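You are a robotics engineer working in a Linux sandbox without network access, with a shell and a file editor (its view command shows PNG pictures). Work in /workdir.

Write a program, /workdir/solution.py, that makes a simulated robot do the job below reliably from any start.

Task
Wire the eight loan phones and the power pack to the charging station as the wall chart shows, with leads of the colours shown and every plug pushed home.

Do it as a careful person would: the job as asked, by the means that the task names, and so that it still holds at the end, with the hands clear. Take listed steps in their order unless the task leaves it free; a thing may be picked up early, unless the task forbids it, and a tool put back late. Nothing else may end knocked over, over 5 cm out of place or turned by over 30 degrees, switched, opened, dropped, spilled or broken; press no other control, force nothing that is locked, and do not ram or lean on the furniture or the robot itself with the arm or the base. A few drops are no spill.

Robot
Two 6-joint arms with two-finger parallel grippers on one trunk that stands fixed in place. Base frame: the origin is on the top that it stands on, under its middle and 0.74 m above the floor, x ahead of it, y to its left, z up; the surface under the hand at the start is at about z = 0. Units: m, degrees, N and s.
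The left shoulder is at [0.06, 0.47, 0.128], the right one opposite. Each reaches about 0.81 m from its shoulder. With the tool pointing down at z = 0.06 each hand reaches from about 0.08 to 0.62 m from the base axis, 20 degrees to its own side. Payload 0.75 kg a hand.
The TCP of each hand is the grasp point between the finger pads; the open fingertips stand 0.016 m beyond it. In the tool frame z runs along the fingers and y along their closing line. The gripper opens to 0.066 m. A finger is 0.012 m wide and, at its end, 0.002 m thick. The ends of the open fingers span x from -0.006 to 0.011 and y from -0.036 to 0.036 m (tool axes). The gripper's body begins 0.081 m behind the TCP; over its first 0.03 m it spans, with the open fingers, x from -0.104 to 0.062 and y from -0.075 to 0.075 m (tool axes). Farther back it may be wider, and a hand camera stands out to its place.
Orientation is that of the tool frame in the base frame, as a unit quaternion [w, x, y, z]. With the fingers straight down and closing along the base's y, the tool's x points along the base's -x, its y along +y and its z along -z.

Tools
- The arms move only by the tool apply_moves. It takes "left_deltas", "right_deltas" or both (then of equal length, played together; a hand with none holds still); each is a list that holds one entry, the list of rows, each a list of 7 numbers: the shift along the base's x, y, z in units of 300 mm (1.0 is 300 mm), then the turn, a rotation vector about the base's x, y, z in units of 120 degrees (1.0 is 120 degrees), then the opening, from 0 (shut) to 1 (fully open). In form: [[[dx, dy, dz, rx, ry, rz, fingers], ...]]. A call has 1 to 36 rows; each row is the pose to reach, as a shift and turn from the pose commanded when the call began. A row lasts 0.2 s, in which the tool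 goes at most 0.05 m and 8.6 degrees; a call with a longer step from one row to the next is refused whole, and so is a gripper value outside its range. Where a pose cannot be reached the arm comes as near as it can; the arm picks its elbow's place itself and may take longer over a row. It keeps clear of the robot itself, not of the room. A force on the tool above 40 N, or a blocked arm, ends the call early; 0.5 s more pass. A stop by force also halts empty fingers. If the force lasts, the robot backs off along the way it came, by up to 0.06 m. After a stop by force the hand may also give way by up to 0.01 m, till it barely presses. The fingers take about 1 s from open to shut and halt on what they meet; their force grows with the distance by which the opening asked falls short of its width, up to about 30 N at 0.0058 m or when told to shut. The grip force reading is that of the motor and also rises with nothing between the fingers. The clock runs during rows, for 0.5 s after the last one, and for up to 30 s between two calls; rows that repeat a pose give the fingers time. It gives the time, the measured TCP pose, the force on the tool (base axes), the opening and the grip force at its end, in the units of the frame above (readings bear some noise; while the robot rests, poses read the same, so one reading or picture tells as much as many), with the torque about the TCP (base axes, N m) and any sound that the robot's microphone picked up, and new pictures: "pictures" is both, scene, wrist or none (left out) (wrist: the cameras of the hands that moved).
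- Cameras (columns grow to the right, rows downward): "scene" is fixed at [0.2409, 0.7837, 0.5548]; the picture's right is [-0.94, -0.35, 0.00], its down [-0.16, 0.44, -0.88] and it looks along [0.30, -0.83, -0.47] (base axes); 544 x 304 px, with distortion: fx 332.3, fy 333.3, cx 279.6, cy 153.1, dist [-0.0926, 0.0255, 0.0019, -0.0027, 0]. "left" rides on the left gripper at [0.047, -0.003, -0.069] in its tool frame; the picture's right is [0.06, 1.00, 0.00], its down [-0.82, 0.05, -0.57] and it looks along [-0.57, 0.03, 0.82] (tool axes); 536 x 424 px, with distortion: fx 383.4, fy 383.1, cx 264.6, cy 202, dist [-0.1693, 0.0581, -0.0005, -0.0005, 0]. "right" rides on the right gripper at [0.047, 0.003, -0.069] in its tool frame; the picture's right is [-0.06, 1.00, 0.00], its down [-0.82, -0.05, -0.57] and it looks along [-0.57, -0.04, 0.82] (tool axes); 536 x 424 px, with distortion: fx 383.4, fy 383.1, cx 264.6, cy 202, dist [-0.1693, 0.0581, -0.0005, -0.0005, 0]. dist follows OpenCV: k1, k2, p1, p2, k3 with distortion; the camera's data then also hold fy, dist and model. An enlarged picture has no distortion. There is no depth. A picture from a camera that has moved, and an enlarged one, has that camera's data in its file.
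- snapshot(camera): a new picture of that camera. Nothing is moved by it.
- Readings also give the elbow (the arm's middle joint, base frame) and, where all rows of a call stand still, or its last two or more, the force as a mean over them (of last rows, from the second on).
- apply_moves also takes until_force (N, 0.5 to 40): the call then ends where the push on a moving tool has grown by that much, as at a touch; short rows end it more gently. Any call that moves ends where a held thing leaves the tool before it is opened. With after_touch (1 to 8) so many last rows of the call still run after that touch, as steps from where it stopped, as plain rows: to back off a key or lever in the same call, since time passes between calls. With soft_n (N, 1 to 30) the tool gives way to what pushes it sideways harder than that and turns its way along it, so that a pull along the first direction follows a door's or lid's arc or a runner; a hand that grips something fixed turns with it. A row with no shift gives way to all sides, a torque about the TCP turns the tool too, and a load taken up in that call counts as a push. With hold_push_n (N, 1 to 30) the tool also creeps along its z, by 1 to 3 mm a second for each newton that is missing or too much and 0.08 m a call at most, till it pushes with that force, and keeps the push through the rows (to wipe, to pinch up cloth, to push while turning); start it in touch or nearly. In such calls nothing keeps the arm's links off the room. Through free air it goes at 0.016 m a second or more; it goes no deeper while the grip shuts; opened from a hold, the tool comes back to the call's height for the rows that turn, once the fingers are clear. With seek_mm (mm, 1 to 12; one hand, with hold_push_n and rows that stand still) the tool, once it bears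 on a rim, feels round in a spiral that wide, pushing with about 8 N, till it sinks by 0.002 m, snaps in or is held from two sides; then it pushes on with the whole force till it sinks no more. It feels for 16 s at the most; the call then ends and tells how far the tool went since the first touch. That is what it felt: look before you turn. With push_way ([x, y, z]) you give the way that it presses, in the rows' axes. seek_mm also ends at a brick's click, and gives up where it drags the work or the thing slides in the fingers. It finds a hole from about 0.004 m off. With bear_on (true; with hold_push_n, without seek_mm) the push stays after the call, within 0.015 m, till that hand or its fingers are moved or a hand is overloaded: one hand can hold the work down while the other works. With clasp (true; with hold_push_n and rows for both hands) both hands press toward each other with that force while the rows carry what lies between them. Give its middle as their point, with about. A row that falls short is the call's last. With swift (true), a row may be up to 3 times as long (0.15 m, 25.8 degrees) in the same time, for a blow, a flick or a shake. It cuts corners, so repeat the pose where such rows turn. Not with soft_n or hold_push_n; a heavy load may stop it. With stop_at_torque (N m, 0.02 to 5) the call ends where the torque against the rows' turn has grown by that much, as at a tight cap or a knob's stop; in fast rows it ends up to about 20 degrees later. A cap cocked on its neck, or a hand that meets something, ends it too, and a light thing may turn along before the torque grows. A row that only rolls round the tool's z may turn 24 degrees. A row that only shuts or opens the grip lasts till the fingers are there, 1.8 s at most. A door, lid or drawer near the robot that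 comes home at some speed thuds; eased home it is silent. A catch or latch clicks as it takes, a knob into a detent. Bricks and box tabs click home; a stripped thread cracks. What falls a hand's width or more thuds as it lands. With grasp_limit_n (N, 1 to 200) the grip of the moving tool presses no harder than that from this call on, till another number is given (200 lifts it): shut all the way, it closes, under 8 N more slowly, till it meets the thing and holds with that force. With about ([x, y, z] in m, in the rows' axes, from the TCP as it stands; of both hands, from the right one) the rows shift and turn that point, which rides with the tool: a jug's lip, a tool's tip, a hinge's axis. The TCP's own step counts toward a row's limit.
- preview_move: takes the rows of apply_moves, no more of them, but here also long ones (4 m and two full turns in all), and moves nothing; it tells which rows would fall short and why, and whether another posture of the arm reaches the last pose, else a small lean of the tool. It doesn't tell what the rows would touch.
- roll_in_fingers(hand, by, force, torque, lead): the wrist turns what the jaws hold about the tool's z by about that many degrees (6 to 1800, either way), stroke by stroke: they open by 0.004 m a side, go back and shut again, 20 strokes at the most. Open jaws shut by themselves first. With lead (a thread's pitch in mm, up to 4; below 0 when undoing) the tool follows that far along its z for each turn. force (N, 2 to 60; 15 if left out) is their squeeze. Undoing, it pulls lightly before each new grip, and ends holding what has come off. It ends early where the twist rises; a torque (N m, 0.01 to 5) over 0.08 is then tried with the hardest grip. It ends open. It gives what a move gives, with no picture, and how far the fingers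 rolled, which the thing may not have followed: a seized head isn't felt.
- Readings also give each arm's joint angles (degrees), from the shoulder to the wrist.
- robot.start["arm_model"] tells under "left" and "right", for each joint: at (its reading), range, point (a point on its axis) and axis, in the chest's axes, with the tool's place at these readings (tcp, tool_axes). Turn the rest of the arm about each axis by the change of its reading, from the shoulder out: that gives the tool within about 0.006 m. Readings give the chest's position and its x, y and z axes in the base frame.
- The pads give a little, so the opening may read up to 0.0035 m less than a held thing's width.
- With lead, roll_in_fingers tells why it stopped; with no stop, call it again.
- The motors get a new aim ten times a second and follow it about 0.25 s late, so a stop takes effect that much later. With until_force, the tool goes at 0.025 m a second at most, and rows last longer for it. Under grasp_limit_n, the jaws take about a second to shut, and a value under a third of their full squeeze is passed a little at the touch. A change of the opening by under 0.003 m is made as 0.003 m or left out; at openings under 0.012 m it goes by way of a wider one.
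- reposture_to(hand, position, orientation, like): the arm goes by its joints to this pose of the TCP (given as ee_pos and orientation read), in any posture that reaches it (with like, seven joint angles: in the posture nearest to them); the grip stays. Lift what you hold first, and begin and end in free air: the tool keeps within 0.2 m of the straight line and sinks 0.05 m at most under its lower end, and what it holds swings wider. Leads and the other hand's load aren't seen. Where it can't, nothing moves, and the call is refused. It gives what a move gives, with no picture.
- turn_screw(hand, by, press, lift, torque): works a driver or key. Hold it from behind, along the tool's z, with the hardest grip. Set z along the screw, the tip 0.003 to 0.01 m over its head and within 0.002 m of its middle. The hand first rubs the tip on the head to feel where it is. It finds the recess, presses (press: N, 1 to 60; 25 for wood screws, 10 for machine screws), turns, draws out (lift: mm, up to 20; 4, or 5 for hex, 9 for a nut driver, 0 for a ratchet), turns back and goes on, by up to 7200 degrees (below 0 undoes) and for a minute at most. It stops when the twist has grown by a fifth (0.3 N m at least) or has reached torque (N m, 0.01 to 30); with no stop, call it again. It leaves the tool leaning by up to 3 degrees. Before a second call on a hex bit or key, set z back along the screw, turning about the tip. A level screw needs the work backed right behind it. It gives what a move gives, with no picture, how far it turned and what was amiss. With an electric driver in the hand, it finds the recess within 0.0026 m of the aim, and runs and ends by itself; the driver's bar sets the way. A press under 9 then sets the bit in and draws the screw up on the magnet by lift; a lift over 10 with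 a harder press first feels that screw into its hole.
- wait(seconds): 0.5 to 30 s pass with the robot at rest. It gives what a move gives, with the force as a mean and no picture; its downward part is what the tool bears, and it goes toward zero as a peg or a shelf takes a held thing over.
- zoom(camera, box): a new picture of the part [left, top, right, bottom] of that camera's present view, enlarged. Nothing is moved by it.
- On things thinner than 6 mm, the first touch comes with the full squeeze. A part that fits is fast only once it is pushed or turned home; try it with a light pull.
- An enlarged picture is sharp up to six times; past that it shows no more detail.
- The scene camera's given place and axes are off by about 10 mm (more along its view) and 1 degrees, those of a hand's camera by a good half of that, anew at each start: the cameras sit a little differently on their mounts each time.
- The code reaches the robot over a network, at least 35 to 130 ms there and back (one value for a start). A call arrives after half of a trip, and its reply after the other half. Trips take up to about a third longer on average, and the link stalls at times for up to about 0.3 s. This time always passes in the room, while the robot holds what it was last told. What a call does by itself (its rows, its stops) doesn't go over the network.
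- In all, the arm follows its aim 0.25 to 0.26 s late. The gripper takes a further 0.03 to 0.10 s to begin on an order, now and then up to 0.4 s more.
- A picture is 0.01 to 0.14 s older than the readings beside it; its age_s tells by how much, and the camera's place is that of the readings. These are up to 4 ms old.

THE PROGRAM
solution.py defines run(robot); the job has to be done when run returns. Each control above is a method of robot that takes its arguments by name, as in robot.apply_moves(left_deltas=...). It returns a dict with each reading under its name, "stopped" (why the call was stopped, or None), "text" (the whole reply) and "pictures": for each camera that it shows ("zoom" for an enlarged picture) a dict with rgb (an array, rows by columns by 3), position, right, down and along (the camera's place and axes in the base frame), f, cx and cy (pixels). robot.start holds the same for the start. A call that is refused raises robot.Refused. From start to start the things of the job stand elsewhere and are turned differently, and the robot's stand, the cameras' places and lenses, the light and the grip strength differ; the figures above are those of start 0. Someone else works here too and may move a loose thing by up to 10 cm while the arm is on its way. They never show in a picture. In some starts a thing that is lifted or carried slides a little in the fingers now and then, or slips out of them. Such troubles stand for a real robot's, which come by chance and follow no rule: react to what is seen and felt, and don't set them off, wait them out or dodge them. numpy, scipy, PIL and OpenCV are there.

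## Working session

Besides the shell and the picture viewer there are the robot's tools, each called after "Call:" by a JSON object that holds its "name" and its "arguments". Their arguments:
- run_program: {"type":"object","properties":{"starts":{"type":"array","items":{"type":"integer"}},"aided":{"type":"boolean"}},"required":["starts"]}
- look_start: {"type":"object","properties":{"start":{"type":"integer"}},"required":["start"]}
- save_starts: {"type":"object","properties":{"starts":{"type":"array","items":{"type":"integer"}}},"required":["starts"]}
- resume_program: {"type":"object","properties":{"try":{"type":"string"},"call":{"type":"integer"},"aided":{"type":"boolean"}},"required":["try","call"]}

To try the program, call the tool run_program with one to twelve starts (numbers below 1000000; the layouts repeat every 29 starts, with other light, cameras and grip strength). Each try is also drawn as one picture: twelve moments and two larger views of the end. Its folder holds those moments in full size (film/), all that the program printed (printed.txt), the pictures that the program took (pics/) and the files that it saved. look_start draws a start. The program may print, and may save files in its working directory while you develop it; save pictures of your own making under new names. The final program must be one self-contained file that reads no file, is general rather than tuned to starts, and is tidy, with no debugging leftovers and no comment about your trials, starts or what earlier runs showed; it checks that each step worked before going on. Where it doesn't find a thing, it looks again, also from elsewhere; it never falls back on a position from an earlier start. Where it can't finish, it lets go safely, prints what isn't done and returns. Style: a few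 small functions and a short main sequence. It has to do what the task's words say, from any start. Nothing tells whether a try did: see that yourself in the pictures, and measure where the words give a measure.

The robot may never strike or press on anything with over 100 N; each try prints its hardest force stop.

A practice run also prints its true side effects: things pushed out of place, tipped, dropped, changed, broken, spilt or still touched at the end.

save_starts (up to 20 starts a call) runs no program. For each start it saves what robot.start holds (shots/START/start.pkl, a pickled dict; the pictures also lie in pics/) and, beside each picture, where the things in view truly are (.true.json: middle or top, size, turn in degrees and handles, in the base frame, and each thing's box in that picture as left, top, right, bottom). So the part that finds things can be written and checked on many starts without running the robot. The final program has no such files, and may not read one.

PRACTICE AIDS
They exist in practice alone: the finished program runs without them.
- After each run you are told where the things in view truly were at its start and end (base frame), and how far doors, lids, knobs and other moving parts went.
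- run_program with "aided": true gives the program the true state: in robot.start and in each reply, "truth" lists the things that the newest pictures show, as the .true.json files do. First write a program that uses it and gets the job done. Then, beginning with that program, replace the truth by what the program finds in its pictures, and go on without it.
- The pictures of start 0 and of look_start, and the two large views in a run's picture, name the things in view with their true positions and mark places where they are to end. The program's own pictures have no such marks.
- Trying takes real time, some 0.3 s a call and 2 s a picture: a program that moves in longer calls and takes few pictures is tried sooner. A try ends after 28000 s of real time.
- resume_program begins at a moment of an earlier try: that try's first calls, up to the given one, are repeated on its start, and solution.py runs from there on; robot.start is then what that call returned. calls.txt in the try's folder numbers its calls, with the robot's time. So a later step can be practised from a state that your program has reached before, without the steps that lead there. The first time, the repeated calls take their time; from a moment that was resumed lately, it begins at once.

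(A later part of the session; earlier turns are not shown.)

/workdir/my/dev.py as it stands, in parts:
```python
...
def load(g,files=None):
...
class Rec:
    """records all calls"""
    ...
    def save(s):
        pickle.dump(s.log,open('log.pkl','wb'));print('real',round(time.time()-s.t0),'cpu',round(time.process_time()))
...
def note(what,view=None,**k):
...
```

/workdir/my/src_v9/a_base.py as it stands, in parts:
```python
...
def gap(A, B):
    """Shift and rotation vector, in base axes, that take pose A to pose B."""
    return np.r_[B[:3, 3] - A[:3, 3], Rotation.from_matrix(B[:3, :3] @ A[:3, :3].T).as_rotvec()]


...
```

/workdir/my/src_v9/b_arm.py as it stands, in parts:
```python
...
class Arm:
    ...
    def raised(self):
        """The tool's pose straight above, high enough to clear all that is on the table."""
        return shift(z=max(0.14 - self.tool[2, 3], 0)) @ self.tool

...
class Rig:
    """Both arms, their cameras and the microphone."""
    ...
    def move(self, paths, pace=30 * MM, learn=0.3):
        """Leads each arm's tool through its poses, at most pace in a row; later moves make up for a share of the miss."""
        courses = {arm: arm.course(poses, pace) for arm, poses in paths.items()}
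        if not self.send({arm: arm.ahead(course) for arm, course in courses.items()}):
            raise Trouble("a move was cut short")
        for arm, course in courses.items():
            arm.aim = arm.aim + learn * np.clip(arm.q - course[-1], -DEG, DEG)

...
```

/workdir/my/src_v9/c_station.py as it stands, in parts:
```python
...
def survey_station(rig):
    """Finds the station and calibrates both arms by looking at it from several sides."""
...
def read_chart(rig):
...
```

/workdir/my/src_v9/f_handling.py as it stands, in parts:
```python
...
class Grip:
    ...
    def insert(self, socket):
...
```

```bash
cd /workdir; ls; ls my; cat my/dev.py my/builddev.py my/build.py my/mk.sh my/devsol.py; ls -d */048* tries/048* 2>/dev/null
```

```text
my
pics
runs
shots
solution.py
src
start0
D.pkl
F.pkl
S.pkl
W.pkl
__pycache__
all.pkl
ba0.pkl
ba0.py
ba1.pkl
ba1.py
ba2.pkl
ba2.py
ba3.py
build.py
builddev.py
c.py
cal.pkl
cal2.py
coarse.py
dev.py
devsol.py
e1.py
e2.py
ed.py
feat.py
fit1.py
fit2.py
fit3.py
fit4.py
g.py
geo.py
hz.py
id.py
id2.py
id3.py
initial.pkl
kin.py
l.sh
lay.py
lint.py
m.png
m2.png
mk.sh
mont.py
obs.pkl
obs2.pkl
pl.py
s.sh
src_v1
src_v2
src_v3
src_v4
src_v5
src_v6
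src_v7
src_v8
src_v9
st.py
t1.py
t10.py
t11.py
t12.py
t13.py
t14.py
t15.py
t16.py
t17.py
t2.py
t20.py
t21.py
t22.py
t23.py
t24.py
t3.py
t4.py
t5.py
t6.py
t7.py
t8.py
t9.py
tips.py
track.py
trk.pkl
v.py
x.sh
import sys,glob,pickle,time,os,traceback
import numpy as np
def load(g,files=None):
    for f in files or sorted(glob.glob('/workdir/src/*.py')):
        exec(compile(open(f).read(),f,'exec'),g)
    send=g['Rig'].send
    def logged(self,aims,**k):
        before={a:(a.q,a.aim) for a in aims};ok=send(self,aims,**k)
        if CUR.get('robot'):
            with open('joints.pkl','ab') as f:
                for a in aims: pickle.dump(dict(arm=a.name,q0=before[a][0],aim0=before[a][1],aims=np.array(aims[a]),q=a.q,strain=a.strain,ok=ok,J=a.jacobian(a.q)[1],sag=a.sag(a.q),who=[x.name for x in traceback.extract_stack()[-4:-1]],n=len(CUR['robot'].log)-1+CUR.get('n0',0),k=k),f)
        return ok
    g['Rig'].send=logged
    np.set_printoptions(precision=2,suppress=True,linewidth=200)
class Rec:
    """records all calls"""
    def __init__(s,robot): s.r=robot;s.start=robot.start;s.Refused=robot.Refused;s.log=[('start',{},robot.start)];s.t0=time.time();CUR['robot']=s
    def __getattr__(s,n):
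        def f(**k):
            if len(s.log)>CUR.get('calls',1100): raise RuntimeError('too many calls')
            t=time.time();r=getattr(s.r,n)(**k);r["real"]=time.time()-t;s.log.append((n,k,{a:b for a,b in r.items() if a!='pictures'}))
            odd=[l for l in r['text'].split('\n') if not l.startswith(('left_','right_','chest','time_s','left joints','right joints','stops so far','hardest press')) and 'times; it has' not in l and l.strip() and l.strip()!='taken']
            if odd: note('   reply',None,text=' | '.join(odd)[:300])
            return r
        return f
    def save(s):
        pickle.dump(s.log,open('log.pkl','wb'));print('real',round(time.time()-s.t0),'cpu',round(time.process_time()))
class Replay:
    class Refused(Exception): pass
    def __init__(s,f): s.log=pickle.load(open(f,'rb'));s.start=s.log[0][2];s.i=0
    def __getattr__(s,n):
        def f(**k):
            s.i+=1;assert s.log[s.i][0]==n,(s.i,n,s.log[s.i][0]);return s.log[s.i][2]
        return f
def keep(views,name='views.pkl',**more):
    pickle.dump(dict(views=[dict(v.__dict__,arm=v.arm.name,rgb=v.rgb.astype('uint8'),grey=None) for v in views],**more),open(name,'wb'))
def freeze(rig,name='state.pkl',**more):
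    arms=[]
    for a in rig.arms:
        d=dict(a.__dict__)
        d['sight']={k:v for k,v in d['sight'].__dict__.items() if k in('focal','centre','lens')}
        arms.append(d)
    n=len(rig.robot.log)-1+getattr(rig,'n0',0)
    pickle.dump(dict(arms=arms,n=n,**more),open(name,'wb'))
def thaw(g,robot,d,name='state.pkl'):
    st=pickle.load(open(f'/workdir/runs/{d}/{name}','rb'))
    rig=g['Rig'].__new__(g['Rig']);rig.robot=robot;rig.heard=set();rig.n0=CUR['n0']=st['n'];arms=[]
    for x in st['arms']:
        a=g['Arm'].__new__(g['Arm']);a.__dict__.update(x);arms.append(a)
        v=g['View'].__new__(g['View']);v.__dict__.update(a.sight);v.grey=np.zeros((424,536));a.sight=v
    rig.arms=rig.left,rig.right=tuple(arms)
    return rig,st
NOTES=[];U=np.repeat([.001,np.pi/180],3);CUR={}
def note(what,view=None,**k):
    r=CUR.get('robot');n=len(r.log)-1+CUR.get('n0',0) if r else 0
    t=next((x[2]['time_s'] for x in r.log[::-1] if 'time_s' in x[2]),0) if r else 0
    if what=='top':
        grip=k.pop('_grip');k['z']=round(grip.pose[2,3]*1000)
    if what=='checkpoint':
        job=k.pop('_job');T=job.table;k['call']=n
        freeze(job.rig,f'state{n}.pkl',chart=[(i+1,int(l.second.name[-1]),l.first.colour) for i,l in enumerate(job.links[:8])],sockets=[(x.filled,x.pose) for l in job.links for x in (l.first,l.second)],
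               plugs=[dict(p.__dict__,kind=p.kind.name) for p in T.plugs],known=T.known.astype(bool),shares={c:(x*255).astype('B') for c,x in T.shares.items()})
    v=None if view is None or not r else dict(view.__dict__,arm=view.arm.name,rgb=view.rgb.astype('uint8'),grey=None)
    if r:
        with open('notes.pkl','ab') as f: pickle.dump(dict(k,what=what,view=v,n=n,time=t),f)
        with open('out.txt','a') as f: print('%d %.0fs'%(n,t),what,*[f'{a}={np.round(b,2) if isinstance(b,(float,np.floating)) else b}' for a,b in k.items() if not a.startswith('_') and np.size(b)<13] ,file=f) if True else 0
    if what=='TROUBLE':
        CUR['troubles']=CUR.get('troubles',0)+1
        if CUR['troubles']>=CUR.get("limit",12): raise RuntimeError('too many troubles')

def scene(robot,box=(230,60,470,250),what='scene'):
    r=robot.zoom(camera='scene',box=list(box))
    class V: pass
    v=V();v.rgb=r['pictures']['zoom']['rgb'];v.arm=V();v.arm.name='scene';note(what,v)

def resume(g,robot,d,n):
    rig,st=thaw(g,robot,d,f'state{n}.pkl');job=g['Job'](rig,st['chart'],st['sockets'][-1][1]);T=job.table
    for x,(f,p) in zip([x for l in job.links for x in (l.first,l.second)],st['sockets']): x.filled,x.home,x.pose=f,f,p
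    T.plugs=[g['Plug'](**dict(p,kind=g[p['kind'].upper()])) for p in st['plugs']];T.known=st['known'].astype('f');T.shares={c:x/np.float32(255) for c,x in st['shares'].items()}
    T.taken=sum(T.shares.values())
    for p in T.plugs: p.cable=T.trace(p.colour,p.pose)
    return job

def resume_at(g,robot,d,n):
    c=max(x for x in [int(f[5:-4]) for f in os.listdir('/workdir/runs/'+d) if f.startswith('state')] if x<=n)
    rig,st=thaw(g,robot,d,f'state{c}.pkl');rig.n0=CUR['n0']=n;job=g['Job'](rig,st['chart'],st['sockets'][-1][1])
    for x,(f,p) in zip([x for l in job.links for x in (l.first,l.second)],st['sockets']): x.filled,x.home,x.pose=f,f,p
    for l in open(f'/workdir/runs/{d}/out.txt'):
        if 'SEATED' in l and c<=int(l.split()[0])<=n:
            for x in job.sockets:
                if l.strip().endswith('name='+x.name): x.filled=x.home=True
    f=open(f'/workdir/runs/{d}/joints.pkl','rb')
    for a in rig.arms: a.read(robot.start)
    while True:
        try: j=pickle.load(f)
        except EOFError: break
        if j['n']>n: break
        a=getattr(rig,j['arm']);a.aim=j['aims'][-1] if j['ok'] else j['q']+j['strain']
    for a in rig.arms: a.opening=min(a.width,.066)
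    return job
import glob
dev=open('/workdir/my/dev.py').read()
dev=dev.replace("""    for f in files or sorted(glob.glob('/workdir/src/*.py')):
        exec(compile(open(f).read(),f,'exec'),g)
""","")
dev=dev[:dev.index('def scene(')]
dev=dev[:dev.index('class Replay')]+dev[dev.index('def keep('):dev.index('def thaw(')]+dev[dev.index('NOTES=[]'):]
s=''.join(open(f).read() for f in sorted(glob.glob('/workdir/src/*.py')))
w=open('/workdir/my/devsol.py').read()
w='load(globals())\n'+w[w.index('main=run'):]
open('/workdir/solution.py','w').write(dev+s+w)
import glob,re,sys
s=''.join(open(f).read() for f in sorted(glob.glob('/workdir/src/*.py')))
s=''.join(l for l in s.splitlines(True) if not re.match(r'\s*note\(',l))
assert 'note(' not in s
open(sys.argv[1] if len(sys.argv)>1 else '/workdir/solution.py','w').write(s);compile(s,'s','exec');print(len(s.splitlines()),'lines')
#!/bin/bash
# mk.sh DIR call [nlinks] [extra python line]
cat > /workdir/solution.py <<F
import sys;sys.path.insert(0,'/workdir/my')
from dev import *;load(globals())
def run(robot):
    robot=Rec(robot)
    try:
        job=resume_at(globals(),robot,'$1',$2)
        for l in job.pending()[${3:-9}:]: l.tries=99
        Job.inspect=lambda s:s.rig.heard.discard('pop')
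        ${4:-pass}
        job.wire()
    except Exception: traceback.print_exc(file=sys.stdout,limit=-3)
    robot.save()
F
import sys;sys.path.insert(0,'/workdir/my')
from dev import *;load(globals())
main=run
def run(robot):
    robot=Rec(robot)
    try: main(robot)
    except RuntimeError as e: print(e)
    except Exception: traceback.print_exc(file=sys.stdout,limit=-3)
    robot.save()
runs/048_start152
runs/048_start156
runs/048_start158
runs/048_start159
runs/048_start162
runs/048_start165
runs/048_start166
runs/048_start167
runs/048_start169
runs/048_start171
runs/048_start172
runs/048_start173
```

```bash
cd /workdir/src; cat d_plugs.py e_table.py
```

```text
# ---------------------------------------------------------------- plugs
# A plug's frame: origin on its axis where the metal pin leaves the body, x along the pin.

class Kind:
    """A plug's shape: the sizes of its body and pin and the radius of the body's edges, in millimetres."""

    def __init__(self, name, body, pin, radius):
        self.name, self.body, self.pin, self.radius = name, np.array(body) * MM, np.array(pin) * MM, radius * MM
        signs = np.array(list(itertools.product((-1, 1), repeat=3)))
        ways = np.array([way / norm(way) for way in itertools.product(range(4), repeat=3) if max(way) == 3])
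        corners = signs[:, None] * (self.body / 2 + radius * MM * (ways - 1))
        self.middle = np.array([-self.body[0] / 2, 0, 0])
        self.solid = corners.reshape(-1, 3) + self.middle


WIDE = Kind("wide", (24.9, 15.95, 8.8), (9, 12, 4.5), 1.8)
NARROW = Kind("narrow", (23, 12.45, 7.25), (6.6, 8.3, 2.5), 1.8)
BARREL = Kind("barrel", (25.6, 10.1, 10.1), (10, 5.5, 5.5), 4)


def tone(rgb, colour):
    """An image in which leads of this colour are lighter than all around them."""
    r, g, b = np.moveaxis(rgb, -1, 0)
    return {"red": r - g, "white": np.minimum(g, b), "black": -60 * np.log(r + g + b + 15)}[colour]


def outline(view, pose, kind, gripped=False, count=100):
    """Points of a plug's body along its outline in a view, but for what the fingers cover, and the normals there."""
    pixels = view.project(carry(pose, kind.solid))
    hull = cv2.convexHull(pixels.astype("f"), returnPoints=False).ravel()
    hull = np.r_[hull, hull[0]]
    sides = np.diff(pixels[hull], axis=0)
    run = np.r_[0, norm(sides, axis=1).cumsum()]
    at = (np.arange(count) + 0.5) * run[-1] / count
    points, sides = np.array([np.interp(at, run, c) for c in kind.solid[hull].T]).T, sides[np.searchsorted(run, at) - 1]
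    bare = ~(gripped & (abs(points - kind.middle)[:, 0] < kind.body[0] / 2 - kind.radius - 0.7 * MM))
    return points[bare], (sides[:, ::-1] * (1, -1) / norm(sides, axis=1)[:, None])[bare]


def fit_outline(view, colour, kind, prior, sigma, reach, gripped=False):
    """Moves a plug's pose, by up to reach millimetres, till its outline lies on a view's sharp edges.

    Also gives the share of the outline that does."""
    unit = view.focal[0] * MM / norm(prior[:3, 3] - view.pose[:3, 3])   # pixels to the millimetre
    blur = lambda width: cv2.GaussianBlur(tone(view.rgb, colour), (0, 0), width * unit)
    coarse, fine = [np.dstack(np.gradient(blur(0.8) - blur(width))[::-1]) * unit for width in (0.3, 0.15)]
    slides = np.dstack(grid((2 * reach, 2 * reach), 0.4)).reshape(-1, 2)

    def slide(pose):
        points, normals = outline(view, pose, kind, gripped)
        pixels = view.project(carry(pose, points)) + unit * slides[:, None]
        scores = np.sqrt(np.clip((sample(coarse, pixels) * normals).sum(2), 0, 40)).mean(1)
        return scores.max(), points, pixels[scores.argmax()]

    def settle(tilt):
        score, points, pixels = max((slide(prior @ turn(y=tilt * sigma[4], z=yaw * sigma[5])) for yaw in range(-2, 3)), key=FIRST)
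        x = solve(lambda x: (view.project(carry(prior @ twist(x), points)) - pixels).ravel() / unit, np.zeros(6), sigma, [9, 9])[0]
        for span in 1.5, 1, 0.6:
            points, normals = outline(view, prior @ twist(x), kind, gripped)
            pixels, steps = view.project(carry(prior @ twist(x), points)), np.arange(-span, span, 0.02)
            fall = (sample(fine, pixels[:, None] + unit * steps[:, None] * normals[:, None]) * normals[:, None]).sum(2)
            fall = ndimage.gaussian_filter1d(fall, 4, axis=1)
            fall = abs(fall) if colour == "black" else fall   # shadows and fingers can be darker still
            found, sharp = steps[fall.argmax(1)], (fall.max(1) > 15) & view.inside(pixels, span * unit)
            miss = lambda x: (((view.project(carry(prior @ twist(x), points)) - pixels) * normals).sum(1) / unit - found) * sharp / 0.12
            x = solve(miss, x, sigma, span * np.array([3, 2, 1.5]))[0]
        share = (sharp & (abs(miss(x)) < 2)).mean()
        return share * score * (1 - 0.01 * norm(x / sigma) ** 2), prior @ twist(x), share

    return max(map(settle, range(-3, 4)), key=FIRST)[1:]


# ---------------------------------------------------------------- leads on the table

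KINDS = {"red": (WIDE, NARROW), "white": (WIDE, NARROW), "black": (BARREL,)}
LEAD, STEP = 0.36, 5 * MM   # a lead's length, and the steps in which its cable is traced
FRONT, NECK = 11, -17   # other spots than its rear end at which a plug can be gripped, in millimetres ahead of that


@dataclasses.dataclass(eq=False)
class Plug:
    """A loose plug."""
    colour: str
    kind: Kind
    pose: np.ndarray
    cable: tuple = ()        # poses along its cable, as far as that shows
    tangled: bool = True     # the cable may lie on or under another
    curl: int = 0            # the side to which it is seen to curl, if that is clear
    crowding: float = 0.0    # square millimetres of other things on it and close beside it
    spots: tuple = (0,)      # where to grip it, the roomiest first
    flaws: int = 0           # in how many ways it does not quite look like a plug
    tries: int = 0           # how often a hand has reached for it
    checked: bool = False    # its kind is known from a close look
    fresh: bool = True       # no lead has been lifted since it was last seen
    settled: bool = False    # it lay there before the lead in hand was laid out

    @property
    def middle(self):
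        return carry(self.pose, self.kind.middle)[:2]

    @property
    def doubts(self):
        return self.flaws + self.tries + (len(self.cable) < 8)

    @property
    def side(self):
        """To which side of this plug the cable curls: 1 is left, -1 right."""
        return self.curl or (1 if self.kind is NARROW else -1)

    def distance(self, pose):
        return norm((self.pose - pose)[:2, 3])

    def overlaps(self, other):
        return self.colour == other.colour and norm(self.middle - other.middle) < 9 * MM

    def like(self, other):
        x, y = (inv(self.pose) @ other.pose @ shift(-0.012))[:2, 3] / MM + (12, 0)
        return self.colour == other.colour and np.hypot(x / 15, y / 7) < 1 and self.pose[:3, 0] @ other.pose[:3, 0] > 0.9


@functools.cache
def footprint(kind, yaw):
    """A plug's body and the start of its cable from above, one cell to the millimetre."""
    (u, v), (length, width, _) = grid((70, 70), 1), kind.body / MM
    x, y = u * np.cos(yaw) + v * np.sin(yaw), v * np.cos(yaw) - u * np.sin(yaw)
    inside = lambda x, length, width: np.clip(length / 2 - abs(x), 0, 1) * np.clip(width / 2 - abs(y), 0, 1)
    return np.float32(inside(x, length, width) + inside(x + length / 2 + 9, 20, 4.5))


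class Table:
    """What was last seen on the table: the loose plugs, and maps with one cell to the millimetre."""

    MIDDLE, SIZE = shift(-0.15, 0), (0.6, 1.12)

    def __init__(self):
        blank = np.zeros(grid(self.SIZE, MM)[0].shape, "f")
        self.plugs, self.known, self.taken, self.shares = [], blank, blank, {colour: blank.copy() for colour in KINDS}
        self.tried = []   # the plugs that a hand has reached for in vain
        self.origin = np.array(blank.shape[::-1]) // 2 - self.MIDDLE[:2, 3] / MM

    def cell(self, points):
        return points[..., :2] / MM + self.origin

    def patch(self, image, pose, x, y):
        """A map's cells within ranges, in millimetres, of a pose's x and y."""
        u, v = np.meshgrid(np.arange(*x), np.arange(*y))
        return sample(image, self.cell(carry(pose, np.dstack([u, v, 0 * u]) * MM)))

    def match(self, shares, colour):
        """The plugs whose footprints show in the maps; in doubt they face the station."""
        votes = np.pad(shares[colour] + np.minimum(sum(shares.values()), 1) - 1, 35, constant_values=-1)
        rows, cols = 2 * np.array(np.nonzero(cv2.blur(shares[colour], (13, 13))[::2, ::2] > 0.5))
        trials = list(itertools.product(KINDS[colour], np.arange(-180, 180, 6) * DEG))
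        shapes = np.array([footprint(*trial) for trial in trials])
        handicap = np.float32([25 * (1 - np.cos(yaw)) for _, yaw in trials])
        windows = np.lib.stride_tricks.sliding_window_view(votes, (71, 71), writeable=True)
        while (scores := np.tensordot(windows[rows, cols], shapes, ((1, 2), (1, 2))) - handicap).max(initial=0) > 130:
            at, best = np.unravel_index(scores.argmax(), scores.shape)
            (kind, yaw), (x, y) = trials[best], ((cols[at], rows[at]) - self.origin) * MM
            yield Plug(colour, kind, shift(x, y, kind.body[2] / 2) @ turn(z=yaw) @ shift(*-kind.middle))
            windows[rows[at], cols[at]][ndimage.binary_dilation(shapes[best])] = -0.5
            way = (cols - cols[at] + 1j * (rows - rows[at])) * np.exp(-1j * yaw)
            left = (np.hypot(way.real / 28, way.imag / 11) > 1) & (scores.max(1) > 130)
            rows, cols = rows[left], cols[left]

    def trace(self, colour, pose):
        """Poses, a step apart, along the cable that leaves a plug, as far as it shows."""
        image, yaws = self.shares[colour] + np.minimum(self.taken, 1), np.linspace(-0.7, 0.7, 15)
        rays = np.array([carry(turn(z=yaw), list(itertools.product(range(2, 15), (-1, 0, 1), [0]))) for yaw in yaws]) * MM
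        cable = [level(pose, 0) @ turn(z=np.pi) @ shift(0.03)]
        while len(cable) * STEP < LEAD - 0.06:
            scores = sample(image, self.cell(carry(cable[-1], rays))).mean(1) - 0.4 * abs(yaws)
            if scores.max() < 0.4:
                break
            cable.append(cable[-1] @ turn(z=yaws[scores.argmax()]) @ shift(STEP))
        return cable

    def touched(self, pose, reach):
        """Whether something lies beside a cable at a pose on it, within so many millimetres."""
        return max(self.patch(self.taken, pose, (-2, 3), (5.5 * way, reach * way, way)).sum() for way in (1, -1)) > 5

    def follow(self, plug):
        """Finds how a plug's cable runs; a lead that has turned over curls to the other side than usual."""
        plug.cable = self.trace(plug.colour, plug.pose)
        plug.tangled = len(plug.cable) < 45 or any(self.touched(pose, 8) for pose in plug.cable[2:54])
        turned = sum(heading(inv(a) @ b) for a, b in itertools.pairwise(plug.cable))
        traced = int(turned < -2) - int(turned > 2)
        maybe = self.shares[plug.colour] + 1 - self.known
        beside = sum(way for way in (1, -1) if self.patch(maybe, plug.pose, (-60, -10), (10 * way, 75 * way, way)).sum() > 60)
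        plug.curl = traced if traced and (plug.kind is BARREL or not plug.tangled) else beside * (traced != -beside)

    def measure(self, plug, shares, view):
        """Tells a plug's kind by its width, and how crowded it lies."""
        own, taken = shares[plug.colour], sum(shares.values())
        width = np.median(sum(np.minimum.accumulate(self.patch(own, plug.pose, (-19, -5), (0.5 * way, 14 * way, way))).sum(0) for way in (1, -1)))
        slanted = np.ptp(carry(inv(plug.pose), view.at_height(carry(plug.pose, NARROW.solid), 6 * MM))[:, 1]) / MM
        if plug.kind is not BARREL:   # a red plug's flanks show as well as its top
            plug.kind = WIDE if width > (5.6 + 0.7 * slanted if plug.colour == "red" else 13.7) else NARROW
        side = plug.kind.body[1] / MM / 2
        beside = lambda x, side: sum(self.patch(taken, plug.pose, x, (way * (side + 2.5), way * (side + 9), way)).sum() for way in (1, -1))
        plug.flaws = int(width < 2 * side - 2)
        plug.crowding = beside((-26, 2), side) + self.patch(taken - own, plug.pose, (-26, 2), (2 - side, side - 2)).sum()
        if plug.crowding > 60 or beside((-29, -15), side + 1) > 15:
            plug.spots = sorted((0, FRONT, NECK), key=lambda x: beside((x - 23, x - 9), 1 if x == NECK else side - 1) + 35 * (x != 0))

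    def update(self, view, solids):
        """Takes in a view from above, but for what the solids and other bulky dark things hide."""
        rgb = view.flat(view.rgb, self.MIDDLE @ shift(z=6 * MM), self.SIZE, MM)
        ground = np.percentile(view.rgb, 70, axis=(0, 1))
        bulky = ndimage.distance_transform_edt(rgb[..., 0] < 0.53 * ground[0]) > 12
        seen = np.float32(ndimage.distance_transform_edt(~bulky) > 15)
        for solid in solids:
            cv2.fillConvexPoly(seen, cv2.convexHull(np.int32(self.cell(view.at_height(solid, 6 * MM)))), 0)
        rgb[seen == 0] = ground
        shares = {colour: share * seen for colour, share in colour_shares(rgb, 0.5).items()}
        self.shares = {colour: np.where(seen, shares[colour], self.shares[colour]) for colour in KINDS}
        self.known, self.taken = np.maximum(self.known, seen), sum(self.shares.values())
        shown = lambda plug, margin: self.patch(seen, plug.pose, (-32 - margin, margin), (-7 - margin, 8 + margin)).mean()
        found = [plug for colour in KINDS for plug in self.match(shares, colour) if shown(plug, 0) > 0.8]
        self.plugs = [old for old in self.plugs if shown(old, 0) < 0.9 or any(map(old.like, found))]
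        for plug in found:
            self.measure(plug, shares, view)
            plug.flaws += int(shown(plug, 3) < 1)
            old = next(filter(plug.like, self.plugs), None)
            if old is None:
                plug.tries = max((old.tries for old in filter(plug.overlaps, self.tried)), default=0)
                plug.flaws += 2 * any(not old.flaws for old in filter(plug.overlaps, self.plugs))
                self.plugs.append(plug)
            else:
                old.fresh = True
                if not old.checked and plug.flaws <= old.flaws:
                    old.kind, old.pose, old.crowding, old.spots, old.flaws = plug.kind, plug.pose, plug.crowding, plug.spots, plug.flaws
        for plug in self.plugs:
            self.follow(plug)
        note("table", view, _plugs=[(p.colour, p.kind.name, p.pose, p.doubts) for p in self.plugs], _cables=[(p.cable, p.tangled, p.side) for p in self.plugs])

    def mate(self, plug):
        """The plug that is most likely at the other end of a plug's lead."""
        end = plug.cable[-1] if len(plug.cable) > 50 else plug.cable[0] @ shift(0, -0.04 * plug.side)
        others = [other for other in self.plugs if other.colour == plug.colour and other is not plug]
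        return min(others, default=None, key=lambda other: norm((other.cable[0] - end)[:2, 3]))

    def lift(self, plug):
        """Forgets the lead of a plug that is taken off the table."""
        share = self.shares[plug.colour]
        parts = np.float32(ndimage.label(cv2.dilate(share, np.ones((7, 7))) > 0.5)[0])
        share[parts == self.patch(parts, plug.pose, (-16, -8), (-2, 3)).max()] = 0
        self.plugs, self.taken = [other for other in self.plugs if other is not plug], sum(self.shares.values())
        self.tried = [other for other in self.tried if other.distance(plug.pose) > 0.07]
        for other in self.plugs:
            other.fresh = False

    def clutter(self, poses):
        """How much a lead would lie on, were it laid down with its left plug at each pose."""
        taken = self.taken + 1 - self.known
        behind = taken - 0.985 * (1 - self.known)
        return np.array([10 * self.patch(taken, pose, (-35, 15), (-22, 23)).sum() + 6 * self.patch(taken, pose, (-50, 5), (-78, -22)).sum()
                         + 3 * self.patch(behind, pose, (-190, -35), (-45, 25)).sum() for pose in poses])
```

```bash
cd /workdir/src; cat f_handling.py
```

```text
# ---------------------------------------------------------------- handling plugs

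HANG = 0.355              # a lead whose one plug is held this high hangs clear of the table,
DANGLE = (0.065, 0.015)   # with its other plug so far behind it and beside it
SHED = 0.47               # at this height another lead that has caught on it slides off
EMPTY = 1.5 * MM          # fingers that close farther hold nothing
PUSHING = np.array([22, 27, 32, 36]) * DEG        # leans of the fingers that keep them off a socket's face,
LIFTING = np.array([11, 0, -11, -23, -34]) * DEG  # and others that only do for moving a lead
CANTS = np.array([14, -14, 26, -26]) * DEG        # sideways leans that keep the hand off the robot's own body


@dataclasses.dataclass(eq=False)
class Socket:
    """A socket; its pose is that of a plug pushed home in it."""
    name: str
    colour: str
    kind: Kind
    mark: tuple
    pose: np.ndarray
    filled: bool = False
    home: bool = False


def overhead(arms, place, distance, slant):
    """The first arm that can, and a tool pose at which its camera looks down on a place, slanted by so many degrees or a few more."""
    for arm, lean in itertools.product(arms, range(slant, 60, 5)):
        tool = shift(*place) @ hand((lean - 35) * DEG) @ shift(*-carry(arm.camera, (0, 0, distance)))
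        if arm.reaches(tool):
            return arm, tool
    raise Trouble("a place is out of both cameras' sight")


def hold(kind, pitch, clearance=0.0):
    """The tool's pose, in a lying plug's frame, that holds it with the fingertips so far off the table."""
    clearance += 10 * MM * max(-np.sin(pitch), 0)
    return shift(3 * MM - kind.body[0], 0, clearance - kind.body[2] / 2) @ hand(pitch) @ shift(*-FINGERTIP * (1, 0, 1))


def handles(arm, holding, pose):
    return all(arm.reaches(pose @ shift(x, 0, z) @ holding) for x, z in ((0.01, 0), (-0.005, 0), (-0.03, 0.04)))


def choose_hand(rig, plug, goal):
    """An arm, a lean of its fingers and a cant about the pin with which it reaches a plug and, if any does, its goal too."""
    choices = [([goal], PUSHING, 0), *[([goal], PUSHING[:1], roll) for roll in CANTS if plug.kind is BARREL], ([], PUSHING, 0), ([], LIFTING, 0)]
    if plug.tries % 4 == 3:   # after tries in vain, with upright fingers
        choices.reverse()
    for goals, pitches, roll in choices + [([], LIFTING[1:], roll) for roll in CANTS]:
        poses = [plug.pose @ turn(x=roll)] + goals
        for arm in sorted(rig.arms, key=lambda arm: max(norm(pose[:3, 3] - arm.shoulder) for pose in poses)):
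            for pitch in pitches:
                if all(handles(arm, hold(plug.kind, pitch), pose) for pose in poses):
                    return arm, pitch, shift(z=4 * MM * abs(roll)) @ turn(x=roll)
    plug.tries += 2
    raise Trouble("a plug is out of both arms' reach")


def tow(rig, way):
    """Grips a cable at the first pose of a way, leads it through the others and lets go."""
    way = [pose @ hand(0) @ shift(*-FINGERTIP * (0.3, 0, 1)) for pose in way]
    arm = min(rig.arms, key=lambda arm: (not all(map(arm.reaches, way)), norm(way[0][:3, 3] - arm.shoulder)))
    rig.make_room(arm)
    arm.opening = 16 * MM
    rig.move({arm: [arm.raised(), shift(z=0.09) @ way[0], shift(z=0.02) @ way[0]]}, 40 * MM)
    rig.move({arm: 2 * way[:1]}, 4.5 * MM, 0)
    rig.grip(arm, 0)
    if not EMPTY < arm.width < 5 * MM:
        raise Trouble("the fingers missed the cable")
    rig.move({arm: way[1:]}, 15 * MM)
    rig.grip(arm, 16 * MM)


class Grip:
    """One plug in one hand, from the table to where it is to go; held is its pose in the tool's frame."""

    def __init__(self, rig, plug, goal):
        self.rig, self.plug, self.kind, self.goal, self.held = rig, plug, plug.kind, goal, None
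        self.arm, self.pitch, self.cant = choose_hand(rig, plug, goal)
        self.refuge = plug.pose   # where to lay it down in case of trouble

    @property
    def pose(self):
        return self.arm.tool @ self.held

    def fit(self, view, kind, pose, sigma, reach):
        pose, share = fit_outline(view, self.plug.colour, kind, pose, np.repeat([MM, DEG], 3) * sigma, reach, self.held is not None)
        note("fit", view, colour=self.plug.colour, kind=kind.name, pose=pose, share=share)
        return share, kind, pose

    def examine(self):
        """Looks closely at the lying plug; gives its exact pose."""
        rig, arm, plug = self.rig, self.arm, self.plug
        rig.make_room(arm)
        arm.opening = 40 * MM
        views = [plug.pose @ self.cant @ shift(x, 0, z) @ hold(plug.kind, self.pitch) for x, z in ((-0.03, 0.09), (-0.02, 0.036))]
        rig.move({arm: [arm.raised()] + views}, 40 * MM)
        view = rig.look(arm, carry(plug.pose, plug.kind.solid), 15 * MM)
        fit = lambda priors: max((self.fit(view, kind, prior, (5, 5, 1.5, 8, 7, 6), 8) for kind in KINDS[plug.colour] for prior in priors), key=FIRST)
        share, kind, pose = fit([plug.pose])
        odd = [shift(z=3 * MM) @ turn(x=roll * DEG) for roll in (-40, 40, 90)] + [turn(z=yaw * DEG) for yaw in (-50, -25, 25, 50)]
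        if share < 0.6 and (best := fit([plug.pose @ shift(-0.012) @ way @ shift(0.012) for way in odd]))[0] > 0.7:
            share, kind, pose = best
        if share < 0.45:
            plug.tries += 2
            raise Trouble(f"no {plug.colour} plug lies where one was seen")
        self.kind, plug.kind, plug.checked = kind, kind, True
        note("lies", None, at=gap(np.eye(4), pose) / U, pitch=self.pitch / DEG, arm=arm.name, crowding=plug.crowding)
        return pose

    def close(self, pose):
        """Grips the plug; if it lies crowded, with barely open fingers and at another spot with each try."""
        rig, arm, kind, spots = self.rig, self.arm, self.kind, self.plug.spots
        ahead, on_edge = spots[(self.plug.tries - 1) % len(spots)], abs(pose[2, 1]) > 0.87
        middle = pose @ shift(*kind.middle) @ shift(ahead * MM)
        middle = level(middle, max(middle[2, 3] - MM, kind.body[2] / 2)) @ self.cant
        ways = [middle @ turn(y=share * np.clip(dip(pose) - 3 * DEG, 0, 20 * DEG)) @ shift(*-kind.middle) @ hold(kind, self.pitch, MM) for share in (1, 0.5, 0)]
        around = next((way for way in ways if arm.reaches(shift(z=0.016) @ way)), ways[-1])
        above = shift(z=0.016) @ around
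        arm.opening = kind.body[2 if on_edge or ahead == NECK else 1] + (4 if len(spots) > 1 else 6 if self.cant[2, 3] else 10) * MM
        rig.move({arm: [above, around, around]}, 4.5 * MM, 0)
        note("first", None, miss=gap(around, arm.tool) / U, force=arm.force)
        rig.trim(arm, around)
        note("down", None, miss=gap(around, arm.tool) / U)
        if norm(gap(around, arm.tool)[:3]) > 8 * MM:
            raise Trouble("something is in the fingers' way")
        rig.grip(arm, 0)
        if arm.width < EMPTY:
            raise Trouble("the fingers missed the plug")
        if arm.width > kind.body[1] + 1.5 * MM:
            raise Trouble("the fingers caught more than the plug")
        seen = inv(arm.tool) @ pose
        self.held = shift(seen[0, 3], 0, seen[2, 3]) @ hand(dip(seen))
        if kind is not BARREL and ahead != NECK and arm.width < kind.body[2]:   # on edge: laid down aslant, it topples
            self.held = self.held @ turn(x=np.copysign(45 * DEG, np.random.uniform(-1, 1) if on_edge else pose[2, 1])) @ shift(z=-0.01)
        note("grasp", None, width=arm.width / MM, inhand=(carry(inv(self.held), FINGERTIP * (1, 0, 1)) + kind.body * (1, 0, 0.5)) / MM, lean=dip(hand(0) @ self.held) / DEG)

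    def pull(self, side):
        """Draws the plug out of its socket; the fingers come down shut on one side of it, to part the cables above."""
        rig, arm, seat = self.rig, self.arm, self.plug.pose
        rig.make_room(arm)
        arm.opening, self.refuge = 0, shift(-0.06, seat[1, 3] - 0.04)
        way = [seat @ shift(-0.002, y, z) @ hold(self.kind, self.pitch) for y, z in ((0.012 * side, 0.08), (0.012 * side, 0.016), (0, 0.016))]
        rig.move({arm: [arm.raised(), way[0]]}, 40 * MM)
        rig.move({arm: way}, 10 * MM)
        rig.grip(arm, self.kind.body[1] + 10 * MM)
        self.close(seat @ shift(-MM))
        for force in 2, 8, 16:
            self.push([seat @ shift(-depth * MM) for depth in (3, 7, 12)], (-force / 2, -force, -force))
            note("pull", None, F=force, at=(inv(seat) @ self.pose)[:3, 3] / MM, force=arm.force, width=arm.width / MM)
            if (inv(seat) @ self.pose)[0, 3] < -self.kind.pin[0]:
                return self.go([seat @ shift(-0.03)], 10 * MM)
        self.release()
        raise Trouble("a plug did not come out")

    def sound(self):
        """Whether the plug, as it is held, can be pushed home at its goal."""
        body, holding = self.kind.body, inv(self.held)
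        ahead, _, above = carry(holding, FINGERTIP * (1, 0, 1)) + body * (1, 0, 0.5)   # the fingertips, from the body's lower rear edge
        square = abs(self.arm.width + MM - body[1]) < MM and -2 * MM < ahead < 7.5 * MM and above < 4.5 * MM
        return square and 15 * DEG < dip(hand(0) @ self.held) < 46 * DEG and self.arm.reaches(self.goal @ shift(0.004) @ holding)

    def aloft(self, pose, dangle=(0, 0)):
        """A tool pose that has the plug, or its dangling other end, over a place, tilted and turned no more than the reach demands."""
        away = np.arctan2(*carry(inv(pose), self.arm.shoulder)[1::-1] * -1)
        for tilt, share in sorted(itertools.product(np.arange(0, 71, 10) * DEG, (0, 0.35, 0.7, 1)), key=sum):
            beside = shift(dangle[0] * np.cos(tilt), -dangle[1] * self.plug.side, 0.7 * dangle[0] * np.sin(tilt))
            if self.arm.reaches(tool := pose @ turn(z=share * away) @ beside @ turn(y=-tilt) @ inv(self.held)):
                note("aloft", None, tilt=tilt / DEG, yaw=share * away / DEG) if dangle[0] and pose[2, 3] != HANG else 0
                return tool
        return pose @ inv(self.held)

    def go(self, poses, pace=30 * MM):
        self.rig.move({self.arm: [self.aloft(pose) for pose in poses]}, pace)

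    def swing(self, place, landing):
        """Lifts the whole lead clear and lets it down again, the held plug over a place and the other at a landing."""
        rig, arm = self.rig, self.arm
        hanging = lambda pose, z: self.aloft(level(pose, z), DANGLE)
        ahead = lambda pose, x: shift(max(x - pose[0, 3], 0)) @ pose
        start = level(self.pose, 0) @ shift(-0.11 if self.plug.tangled else -0.03, 0.03 * self.plug.side)
        lane = max(min(start[0, 3], landing[0, 3]), arm.base[0, 3] + 0.13)   # behind the wired leads, ahead of the mast
        self.go([shift(z=0.03) @ self.pose], 12 * MM)
        rig.glide(arm, [self.aloft(level(self.pose, 0.18))] + [hanging(ahead(start, lane - 0.08), z) for z in (HANG, SHED)[:1 + self.plug.tangled]])
        note("top", None, tangled=self.plug.tangled, side=self.plug.side, _grip=self)
        rig.glide(arm, [hanging(pose, HANG) for pose in (ahead(start, lane), shift(lane - landing[0, 3]) @ landing, landing)])
        self.refuge = place
        rig.glide(arm, 6 * [hanging(landing, HANG)] + [hanging(landing, HANG - 0.075)] + [self.aloft(level(place, z)) for z in (0.18, 0.06)])

    def release(self):
        rig, arm, self.held = self.rig, self.arm, None
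        rig.send({arm: [(arm.aim + arm.q) / 2, arm.q]})
        rig.grip(arm, self.kind.body[1] + 10 * MM)
        rig.move({arm: [arm.tool @ shift(z=-0.03)]}, 15 * MM)

    def lay(self, place):
        self.go([level(place, 0.05), level(place, self.kind.body[2] / 2 + 2 * MM)], 12 * MM)
        self.release()

    def set_down(self):
        """Lays the plug down at its refuge, without lifting the lead."""
        high = max(self.pose[2, 3] + 0.015, 0.05)
        self.go([level(self.pose, high) @ shift(-0.015), level(self.refuge, min(high, 0.12))])
        self.lay(self.refuge)

    def sight(self, socket):
        """Looks at the held plug and the socket together; gives the plug's pose at which its pin touches the mouth."""
        arm, kind = self.arm, self.kind
        view = self.rig.look(arm, np.r_[carry(self.pose, kind.solid), [socket.pose[:3, 3]]])
        share, _, pose = self.fit(view, kind, self.pose, (1, 1, 1, 2, 4, 1.5), 5)
        point, score = spot(view, socket.pose @ UPRIGHT, socket.mark, 4 * MM)
        note("sight", None, slip=gap(self.pose, pose) / U, port=None if point is None else carry(inv(socket.pose), point) / MM, score=score)
        self.held = inv(arm.tool) @ pose
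        if share < 0.35 or not self.sound():
            raise Trouble("the plug has shifted in the fingers")
        return (frame(socket.pose[:3, :3], point) if score > 0.55 else socket.pose) @ shift(-kind.pin[0])

    def push(self, poses, forces):
        """Leads the plug through nearby poses, one a row, pushing along its pin with the forces; tells whether all rows ran."""
        arm, aims = self.arm, []
        course = [arm.course([pose @ inv(self.held)], 30 * MM)[-1] for pose in poses]
        for q, aim, force in zip(course, arm.ahead(course), forces):
            T, J = arm.jacobian(q + arm.offsets)
            plug = T @ self.held
            aims.append(aim + J.T @ np.r_[plug[:3, 0], np.cross((plug - T)[:3, 3], plug[:3, 0])] * force / STIFFNESS)
        return self.rig.send({arm: aims})

    def press(self, mouth, aside):
        """Feels for the mouth so many millimetres aside and, if the pin enters, pushes till it snaps home; else backs off."""
        arm, aim = self.arm, aside + self.arm.drift
        self.rig.heard.discard("snap")
        at = lambda depth: mouth @ shift(depth * MM, *aim * MM)
        where = lambda: (inv(mouth) @ self.pose)[:3, 3] / MM
        if self.push([at(depth) for depth in (-9, -4.5, -2.5, -1, 0.5, 0.8, 1.1, 1.4, 1.4, 1.4, 1.4)], (0, 0, 0, 0, 0, 2, 5, 8, 8, 8, 4)):
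            arm.drift = np.clip(arm.drift + 0.6 * (aside - where()[1:]), -3, 3)
        note("peck", None, aside=aside, aim=aim, at=where(), force=self.arm.force)
        begun = where()[0]
        for force, entered in (12, 0.9), (16, max(begun + 0.6, 2.5)), (20, 3.5), (23, 3.5), (26, 3.5):
            depth = where()[0]
            if "snap" in self.rig.heard or not entered < depth < 14 or norm(where()[1:]) > 3:
                break
            self.push([at(depth + 1)] + 4 * [at(depth + 2)], (force - 2, force, force, force, 0.6 * force))
            note("push", None, F=force, at=where(), force=self.arm.force)
        if "snap" not in self.rig.heard:
            self.push([at(depth) for depth in (where()[0] - 1, -4, -12, -20, -26)], [0] * 5)
        return "snap" in self.rig.heard

    def insert(self, socket):
        asides = (0, 0), (0, 0), (0, -1), (0, 1), (1, 0), (-1, 0), (0, -2), (0, 2)
        for aside, distance in zip(asides, itertools.cycle((14 * MM, 16 * MM))):
            self.rig.move({self.arm: [socket.pose @ shift(-self.kind.pin[0] - distance) @ inv(self.held)]}, 6 * MM, 1)
            if self.press(self.sight(socket), aside):
                socket.filled = socket.home = True
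                note("SEATED", None, name=socket.name)
                return self.release()
        raise Trouble(f"the plug did not go into {socket.name}")
```

```bash
cd /workdir; cp solution.py my/fallback_048.py; cat > solution.py <<'F'
import sys;sys.path.insert(0,'/workdir/my')
from dev import *;load(globals())
_fn,_ss=find_numerals,sight_station
def find_numerals(view):
    r=_fn(view);note('numerals',view,ok=r,arm=view.arm.name,stand=gap(np.eye(4),view.arm.stand)/U);return r
def sight_station(view,reaches):
    r=_ss(view,reaches);note('station',view,ok=r,arm=view.arm.name,base=gap(np.eye(4),view.arm.base)/U);return r
def run(robot):
    robot=Rec(robot)
    try:
        rig=Rig(robot)
        survey_station(rig)
        for a in rig.arms: print(a.name,gap(np.eye(4),a.base)/U,len(a.sights))
    except Exception: traceback.print_exc(file=sys.stdout,limit=-3)
    robot.save()
F
```

```text
(no output)
```

Call:
{"name": "run_program", "arguments": {"starts": [152]}}

```text
start 152: the program ran to its end; ended at 26 s after 30 calls; force stops 0; side effects: none; picture: runs/049_start152/film.png
truly, at the start (base frame, m): white lead middle [0.106, 0.316, 0.002]; wide plug middle [0.196, 0.356, 0.004], turned -74.0 degrees; narrow plug middle [0.198, 0.313, 0.004], turned -77.0 degrees; red lead middle [0.133, 0.251, 0.002]; wide plug middle [0.224, 0.275, 0.004], turned -86.0 degrees; white lead middle [0.155, 0.188, 0.002]; wide plug middle [0.249, 0.203, 0.004], turned -93.0 degrees; red lead middle [0.169, 0.174, 0.005]; wide plug middle [0.26, 0.156, 0.011], turned -115.0 degrees; red lead middle [0.201, 0.1, 0.002]; wide plug middle [0.295, 0.081, 0.004], turned -112.0 degrees; narrow plug middle [0.278, 0.045, 0.004], turned -113.0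 degrees; white lead middle [0.167, -0.03, 0.002]; wide plug middle [0.262, -0.023, 0.004], turned -98.0 degrees; white lead middle [0.124, -0.138, 0.002]; wide plug middle [0.214, -0.109, 0.004], turned -85.0 degrees
truly, at the end (base frame, m): white lead middle [0.106, 0.316, 0.002]; wide plug middle [0.196, 0.356, 0.004], turned -74.0 degrees; narrow plug middle [0.198, 0.313, 0.004], turned -77.0 degrees; red lead middle [0.133, 0.251, 0.002]; wide plug middle [0.224, 0.275, 0.004], turned -86.0 degrees; narrow plug middle [0.227, 0.239, 0.004], turned -88.0 degrees; white lead middle [0.155, 0.188, 0.002]; wide plug middle [0.249, 0.203, 0.004], turned -93.0 degrees; narrow plug middle [0.247, 0.163, 0.004], turned -93.0 degrees; red lead middle [0.169, 0.174, 0.005]; wide plug middle [0.26, 0.156, 0.011], turned -115.0 degrees; narrow plug middle [0.254, 0.137, 0.004], turned -102.0 degrees; red lead middle [0.201, 0.1, 0.002]; wide plug middle [0.295, 0.081, 0.004], turned -112.0 degrees; narrow plug middle [0.278, 0.045, 0.004], turned -113.0 degrees; white lead middle [0.167, -0.03, 0.002]
left [-344.88  -60.81   -1.35    0.24   -0.32    1.62] 9
right [-341.13  -58.52   -2.05   -0.03   -0.01    2.28] 10
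real 60 cpu 5
```

```bash
cd /workdir; cat runs/049_start152/out.txt | cut -c1-150; cat runs/048_start152/out.txt | cut -c1-220; cat > solution.py <<'F'
import sys;sys.path.insert(0,'/workdir/my')
from dev import *;load(globals())
_fc=find_chart
def find_chart(views):
    r=_fc(views)
    for v in views: note('cv',v,chart=r,at=None if r is None else gap(np.eye(4),r)/U)
    return r
def run(robot):
    robot=Rec(robot)
    try:
        rig=Rig(robot)
        rig.move({arm: [arm.raised()] for arm in rig.arms})
        survey_station(rig)
        for a in rig.arms: print(a.name,gap(np.eye(4),a.base)/U,len(a.sights))
        read_chart(rig)
    except Exception: traceback.print_exc(file=sys.stdout,limit=-1)
    robot.save()
F
```

```text
2 2s numerals ok=True arm=left stand=[-334.13  -80.55    0.      0.      0.      4.  ]
2 2s station ok=True arm=left base=[0. 0. 0. 0. 0. 0.]
3 2s numerals ok=True arm=right stand=[-336.63  -69.3     0.      0.      0.      4.  ]
3 2s station ok=True arm=right base=[0. 0. 0. 0. 0. 0.]
5 6s station ok=True arm=left base=[-354.14  -64.82   -1.1    -0.03    0.      2.24]
6 6s station ok=True arm=right base=[-342.74  -54.12    0.17   -0.01   -0.01    2.49]
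8 8s station ok=True arm=left base=[-347.97  -63.51   -0.75   -0.04   -0.03    2.31]
9 8s station ok=True arm=right base=[-339.85  -48.83   -0.03    0.01   -0.01    1.34]
11 10s station ok=True arm=left base=[-345.61  -62.01   -0.67    0.13   -0.19    1.9 ]
12 10s station ok=True arm=right base=[-341.09  -58.86   -0.71   -0.      0.02    2.23]
14 12s station ok=True arm=left base=[-345.55  -59.47   -0.98    0.14   -0.27    1.62]
15 12s station ok=True arm=right base=[-340.59  -58.97   -0.69    0.01    0.06    2.32]
17 15s station ok=True arm=left base=[-345.25  -59.44   -0.89    0.15   -0.33    1.61]
18 15s station ok=True arm=right base=[-340.6   -59.27   -0.64    0.      0.04    2.35]
20 17s station ok=True arm=left base=[-345.19  -59.35   -1.17    0.15   -0.37    1.64]
21 17s station ok=True arm=right base=[-340.92  -59.47   -0.69   -0.02    0.06    2.31]
23 20s station ok=False arm=left base=[-345.15  -59.35   -1.75    0.15   -0.4     1.6 ]
24 20s station ok=True arm=right base=[-340.95  -59.55   -0.61   -0.01    0.03    2.32]
26 22s station ok=True arm=left base=[-345.15  -59.35   -1.75    0.15   -0.4     1.6 ]
27 22s station ok=True arm=right base=[-341.01  -59.48   -0.49   -0.02    0.04    2.32]
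29 25s station ok=True arm=left base=[-345.09  -59.35   -2.09    0.19   -0.33    1.57]
30 25s station ok=True arm=right base=[-341.04  -59.61   -0.38   -0.02    0.04    2.33]
34 33s chart text=[(2, 'white', 1.0), (5, 'red', 0.23), (4, 'red', 1.0), (3, 'red', 1.0), (1, 'red', 0.17), (7, 'red', 1.0), (8, 'white', 1.0), (6, 'white', 0.97)]
37 35s chart text=[(2, 'white', 1.0), (1, 'red', 0.2), (4, 'red', 1.0), (3, 'red', 1.0), (5, 'red', 0.24), (7, 'red', 1.0), (8, 'white', 1.0), (6, 'white', 0.97)]
40 37s chart text=[(2, 'white', 1.0), (1, 'red', 0.22), (5, 'red', 0.45), (3, 'red', 1.0), (4, 'red', 1.0), (7, 'red', 1.0), (8, 'white', 1.0), (6, 'white', 0.97)]
40 37s TROUBLE text=the wall chart could not be read
71 67s chart text=[(2, 'white', 1.0), (5, 'red', 0.23), (4, 'red', 1.0), (3, 'red', 1.0), (1, 'red', 0.18), (7, 'red', 1.0), (8, 'white', 1.0), (6, 'white', 0.97)]
74 69s chart text=[(2, 'white', 1.0), (1, 'red', 0.21), (4, 'red', 1.0), (3, 'red', 1.0), (5, 'red', 0.23), (7, 'red', 1.0), (8, 'white', 1.0), (6, 'white', 0.97)]
77 70s chart text=[(2, 'white', 1.0), (1, 'red', 0.22), (5, 'red', 0.45), (3, 'red', 1.0), (4, 'red', 1.0), (7, 'red', 1.0), (8, 'white', 1.0), (6, 'white', 0.97)]
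77 70s TROUBLE text=the wall chart could not be read
108 103s chart text=[(2, 'white', 1.0), (5, 'red', 0.23), (4, 'red', 1.0), (3, 'red', 1.0), (1, 'red', 0.18), (7, 'red', 1.0), (8, 'white', 1.0), (6, 'white', 0.97)]
111 105s chart text=[(2, 'white', 1.0), (1, 'red', 0.21), (4, 'red', 1.0), (3, 'red', 1.0), (5, 'red', 0.23), (7, 'red', 1.0), (8, 'white', 1.0), (6, 'white', 0.98)]
114 106s chart text=[(2, 'white', 1.0), (1, 'red', 0.21), (5, 'red', 0.45), (3, 'red', 1.0), (4, 'red', 1.0), (7, 'red', 1.0), (8, 'white', 1.0), (6, 'white', 0.97)]
114 106s TROUBLE text=the wall chart could not be read
```

Call:
{"name": "run_program", "arguments": {"starts": [152]}}

```text
start 152: the program ran to its end; ended at 32 s after 40 calls; force stops 0; side effects: none; picture: runs/050_start152/film.png
truly, at the start (base frame, m): white lead middle [0.106, 0.316, 0.002]; wide plug middle [0.196, 0.356, 0.004], turned -74.0 degrees; narrow plug middle [0.198, 0.313, 0.004], turned -77.0 degrees; red lead middle [0.133, 0.251, 0.002]; wide plug middle [0.224, 0.275, 0.004], turned -86.0 degrees; white lead middle [0.155, 0.188, 0.002]; wide plug middle [0.249, 0.203, 0.004], turned -93.0 degrees; red lead middle [0.169, 0.174, 0.005]; wide plug middle [0.26, 0.156, 0.011], turned -115.0 degrees; red lead middle [0.201, 0.1, 0.002]; wide plug middle [0.295, 0.081, 0.004], turned -112.0 degrees; narrow plug middle [0.278, 0.045, 0.004], turned -113.0 degrees; white lead middle [0.167, -0.03, 0.002]; wide plug middle [0.262, -0.023, 0.004], turned -98.0 degrees; white lead middle [0.124, -0.138, 0.002]; wide plug middle [0.214, -0.109, 0.004], turned -85.0 degrees
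truly, at the end (base frame, m): white lead middle [0.106, 0.316, 0.002]; red lead middle [0.133, 0.251, 0.002]; white lead middle [0.155, 0.188, 0.002]; red lead middle [0.169, 0.174, 0.005]; red lead middle [0.201, 0.1, 0.002]; wide plug middle [0.295, 0.081, 0.004], turned -112.0 degrees; white lead middle [0.167, -0.03, 0.002]; white lead middle [0.124, -0.138, 0.002]; red lead middle [0.143, -0.204, 0.002]; wide plug middle [0.237, -0.188, 0.004], turned -93.0 degrees; black lead middle [0.196, -0.268, 0.002]; loan phone middle [0.46, -0.024, 0.068], turned -92.0 degrees; loan phone middle [0.467, 0.18, 0.068], turned -92.0 degrees; loan phone middle [0.464, 0.112, 0.068], turned -92.0 degrees; loan phone middle [0.458, -0.092, 0.068], turned -92.0 degrees; loan phone middle [0.462, 0.044, 0.068], turned -92.0 degrees
left [-344.83    7.01   -0.8     0.2    -0.39    1.59] 9
right [-341.28  -58.31   -1.2     0.01    0.05    2.25] 10
Traceback (most recent call last):
  File "/workdir/src/c_station.py", line 212, in read_chart
    raise Trouble("the wall chart could not be read")
<run_path>.Trouble: the wall chart could not be read
real 75 cpu 6
```

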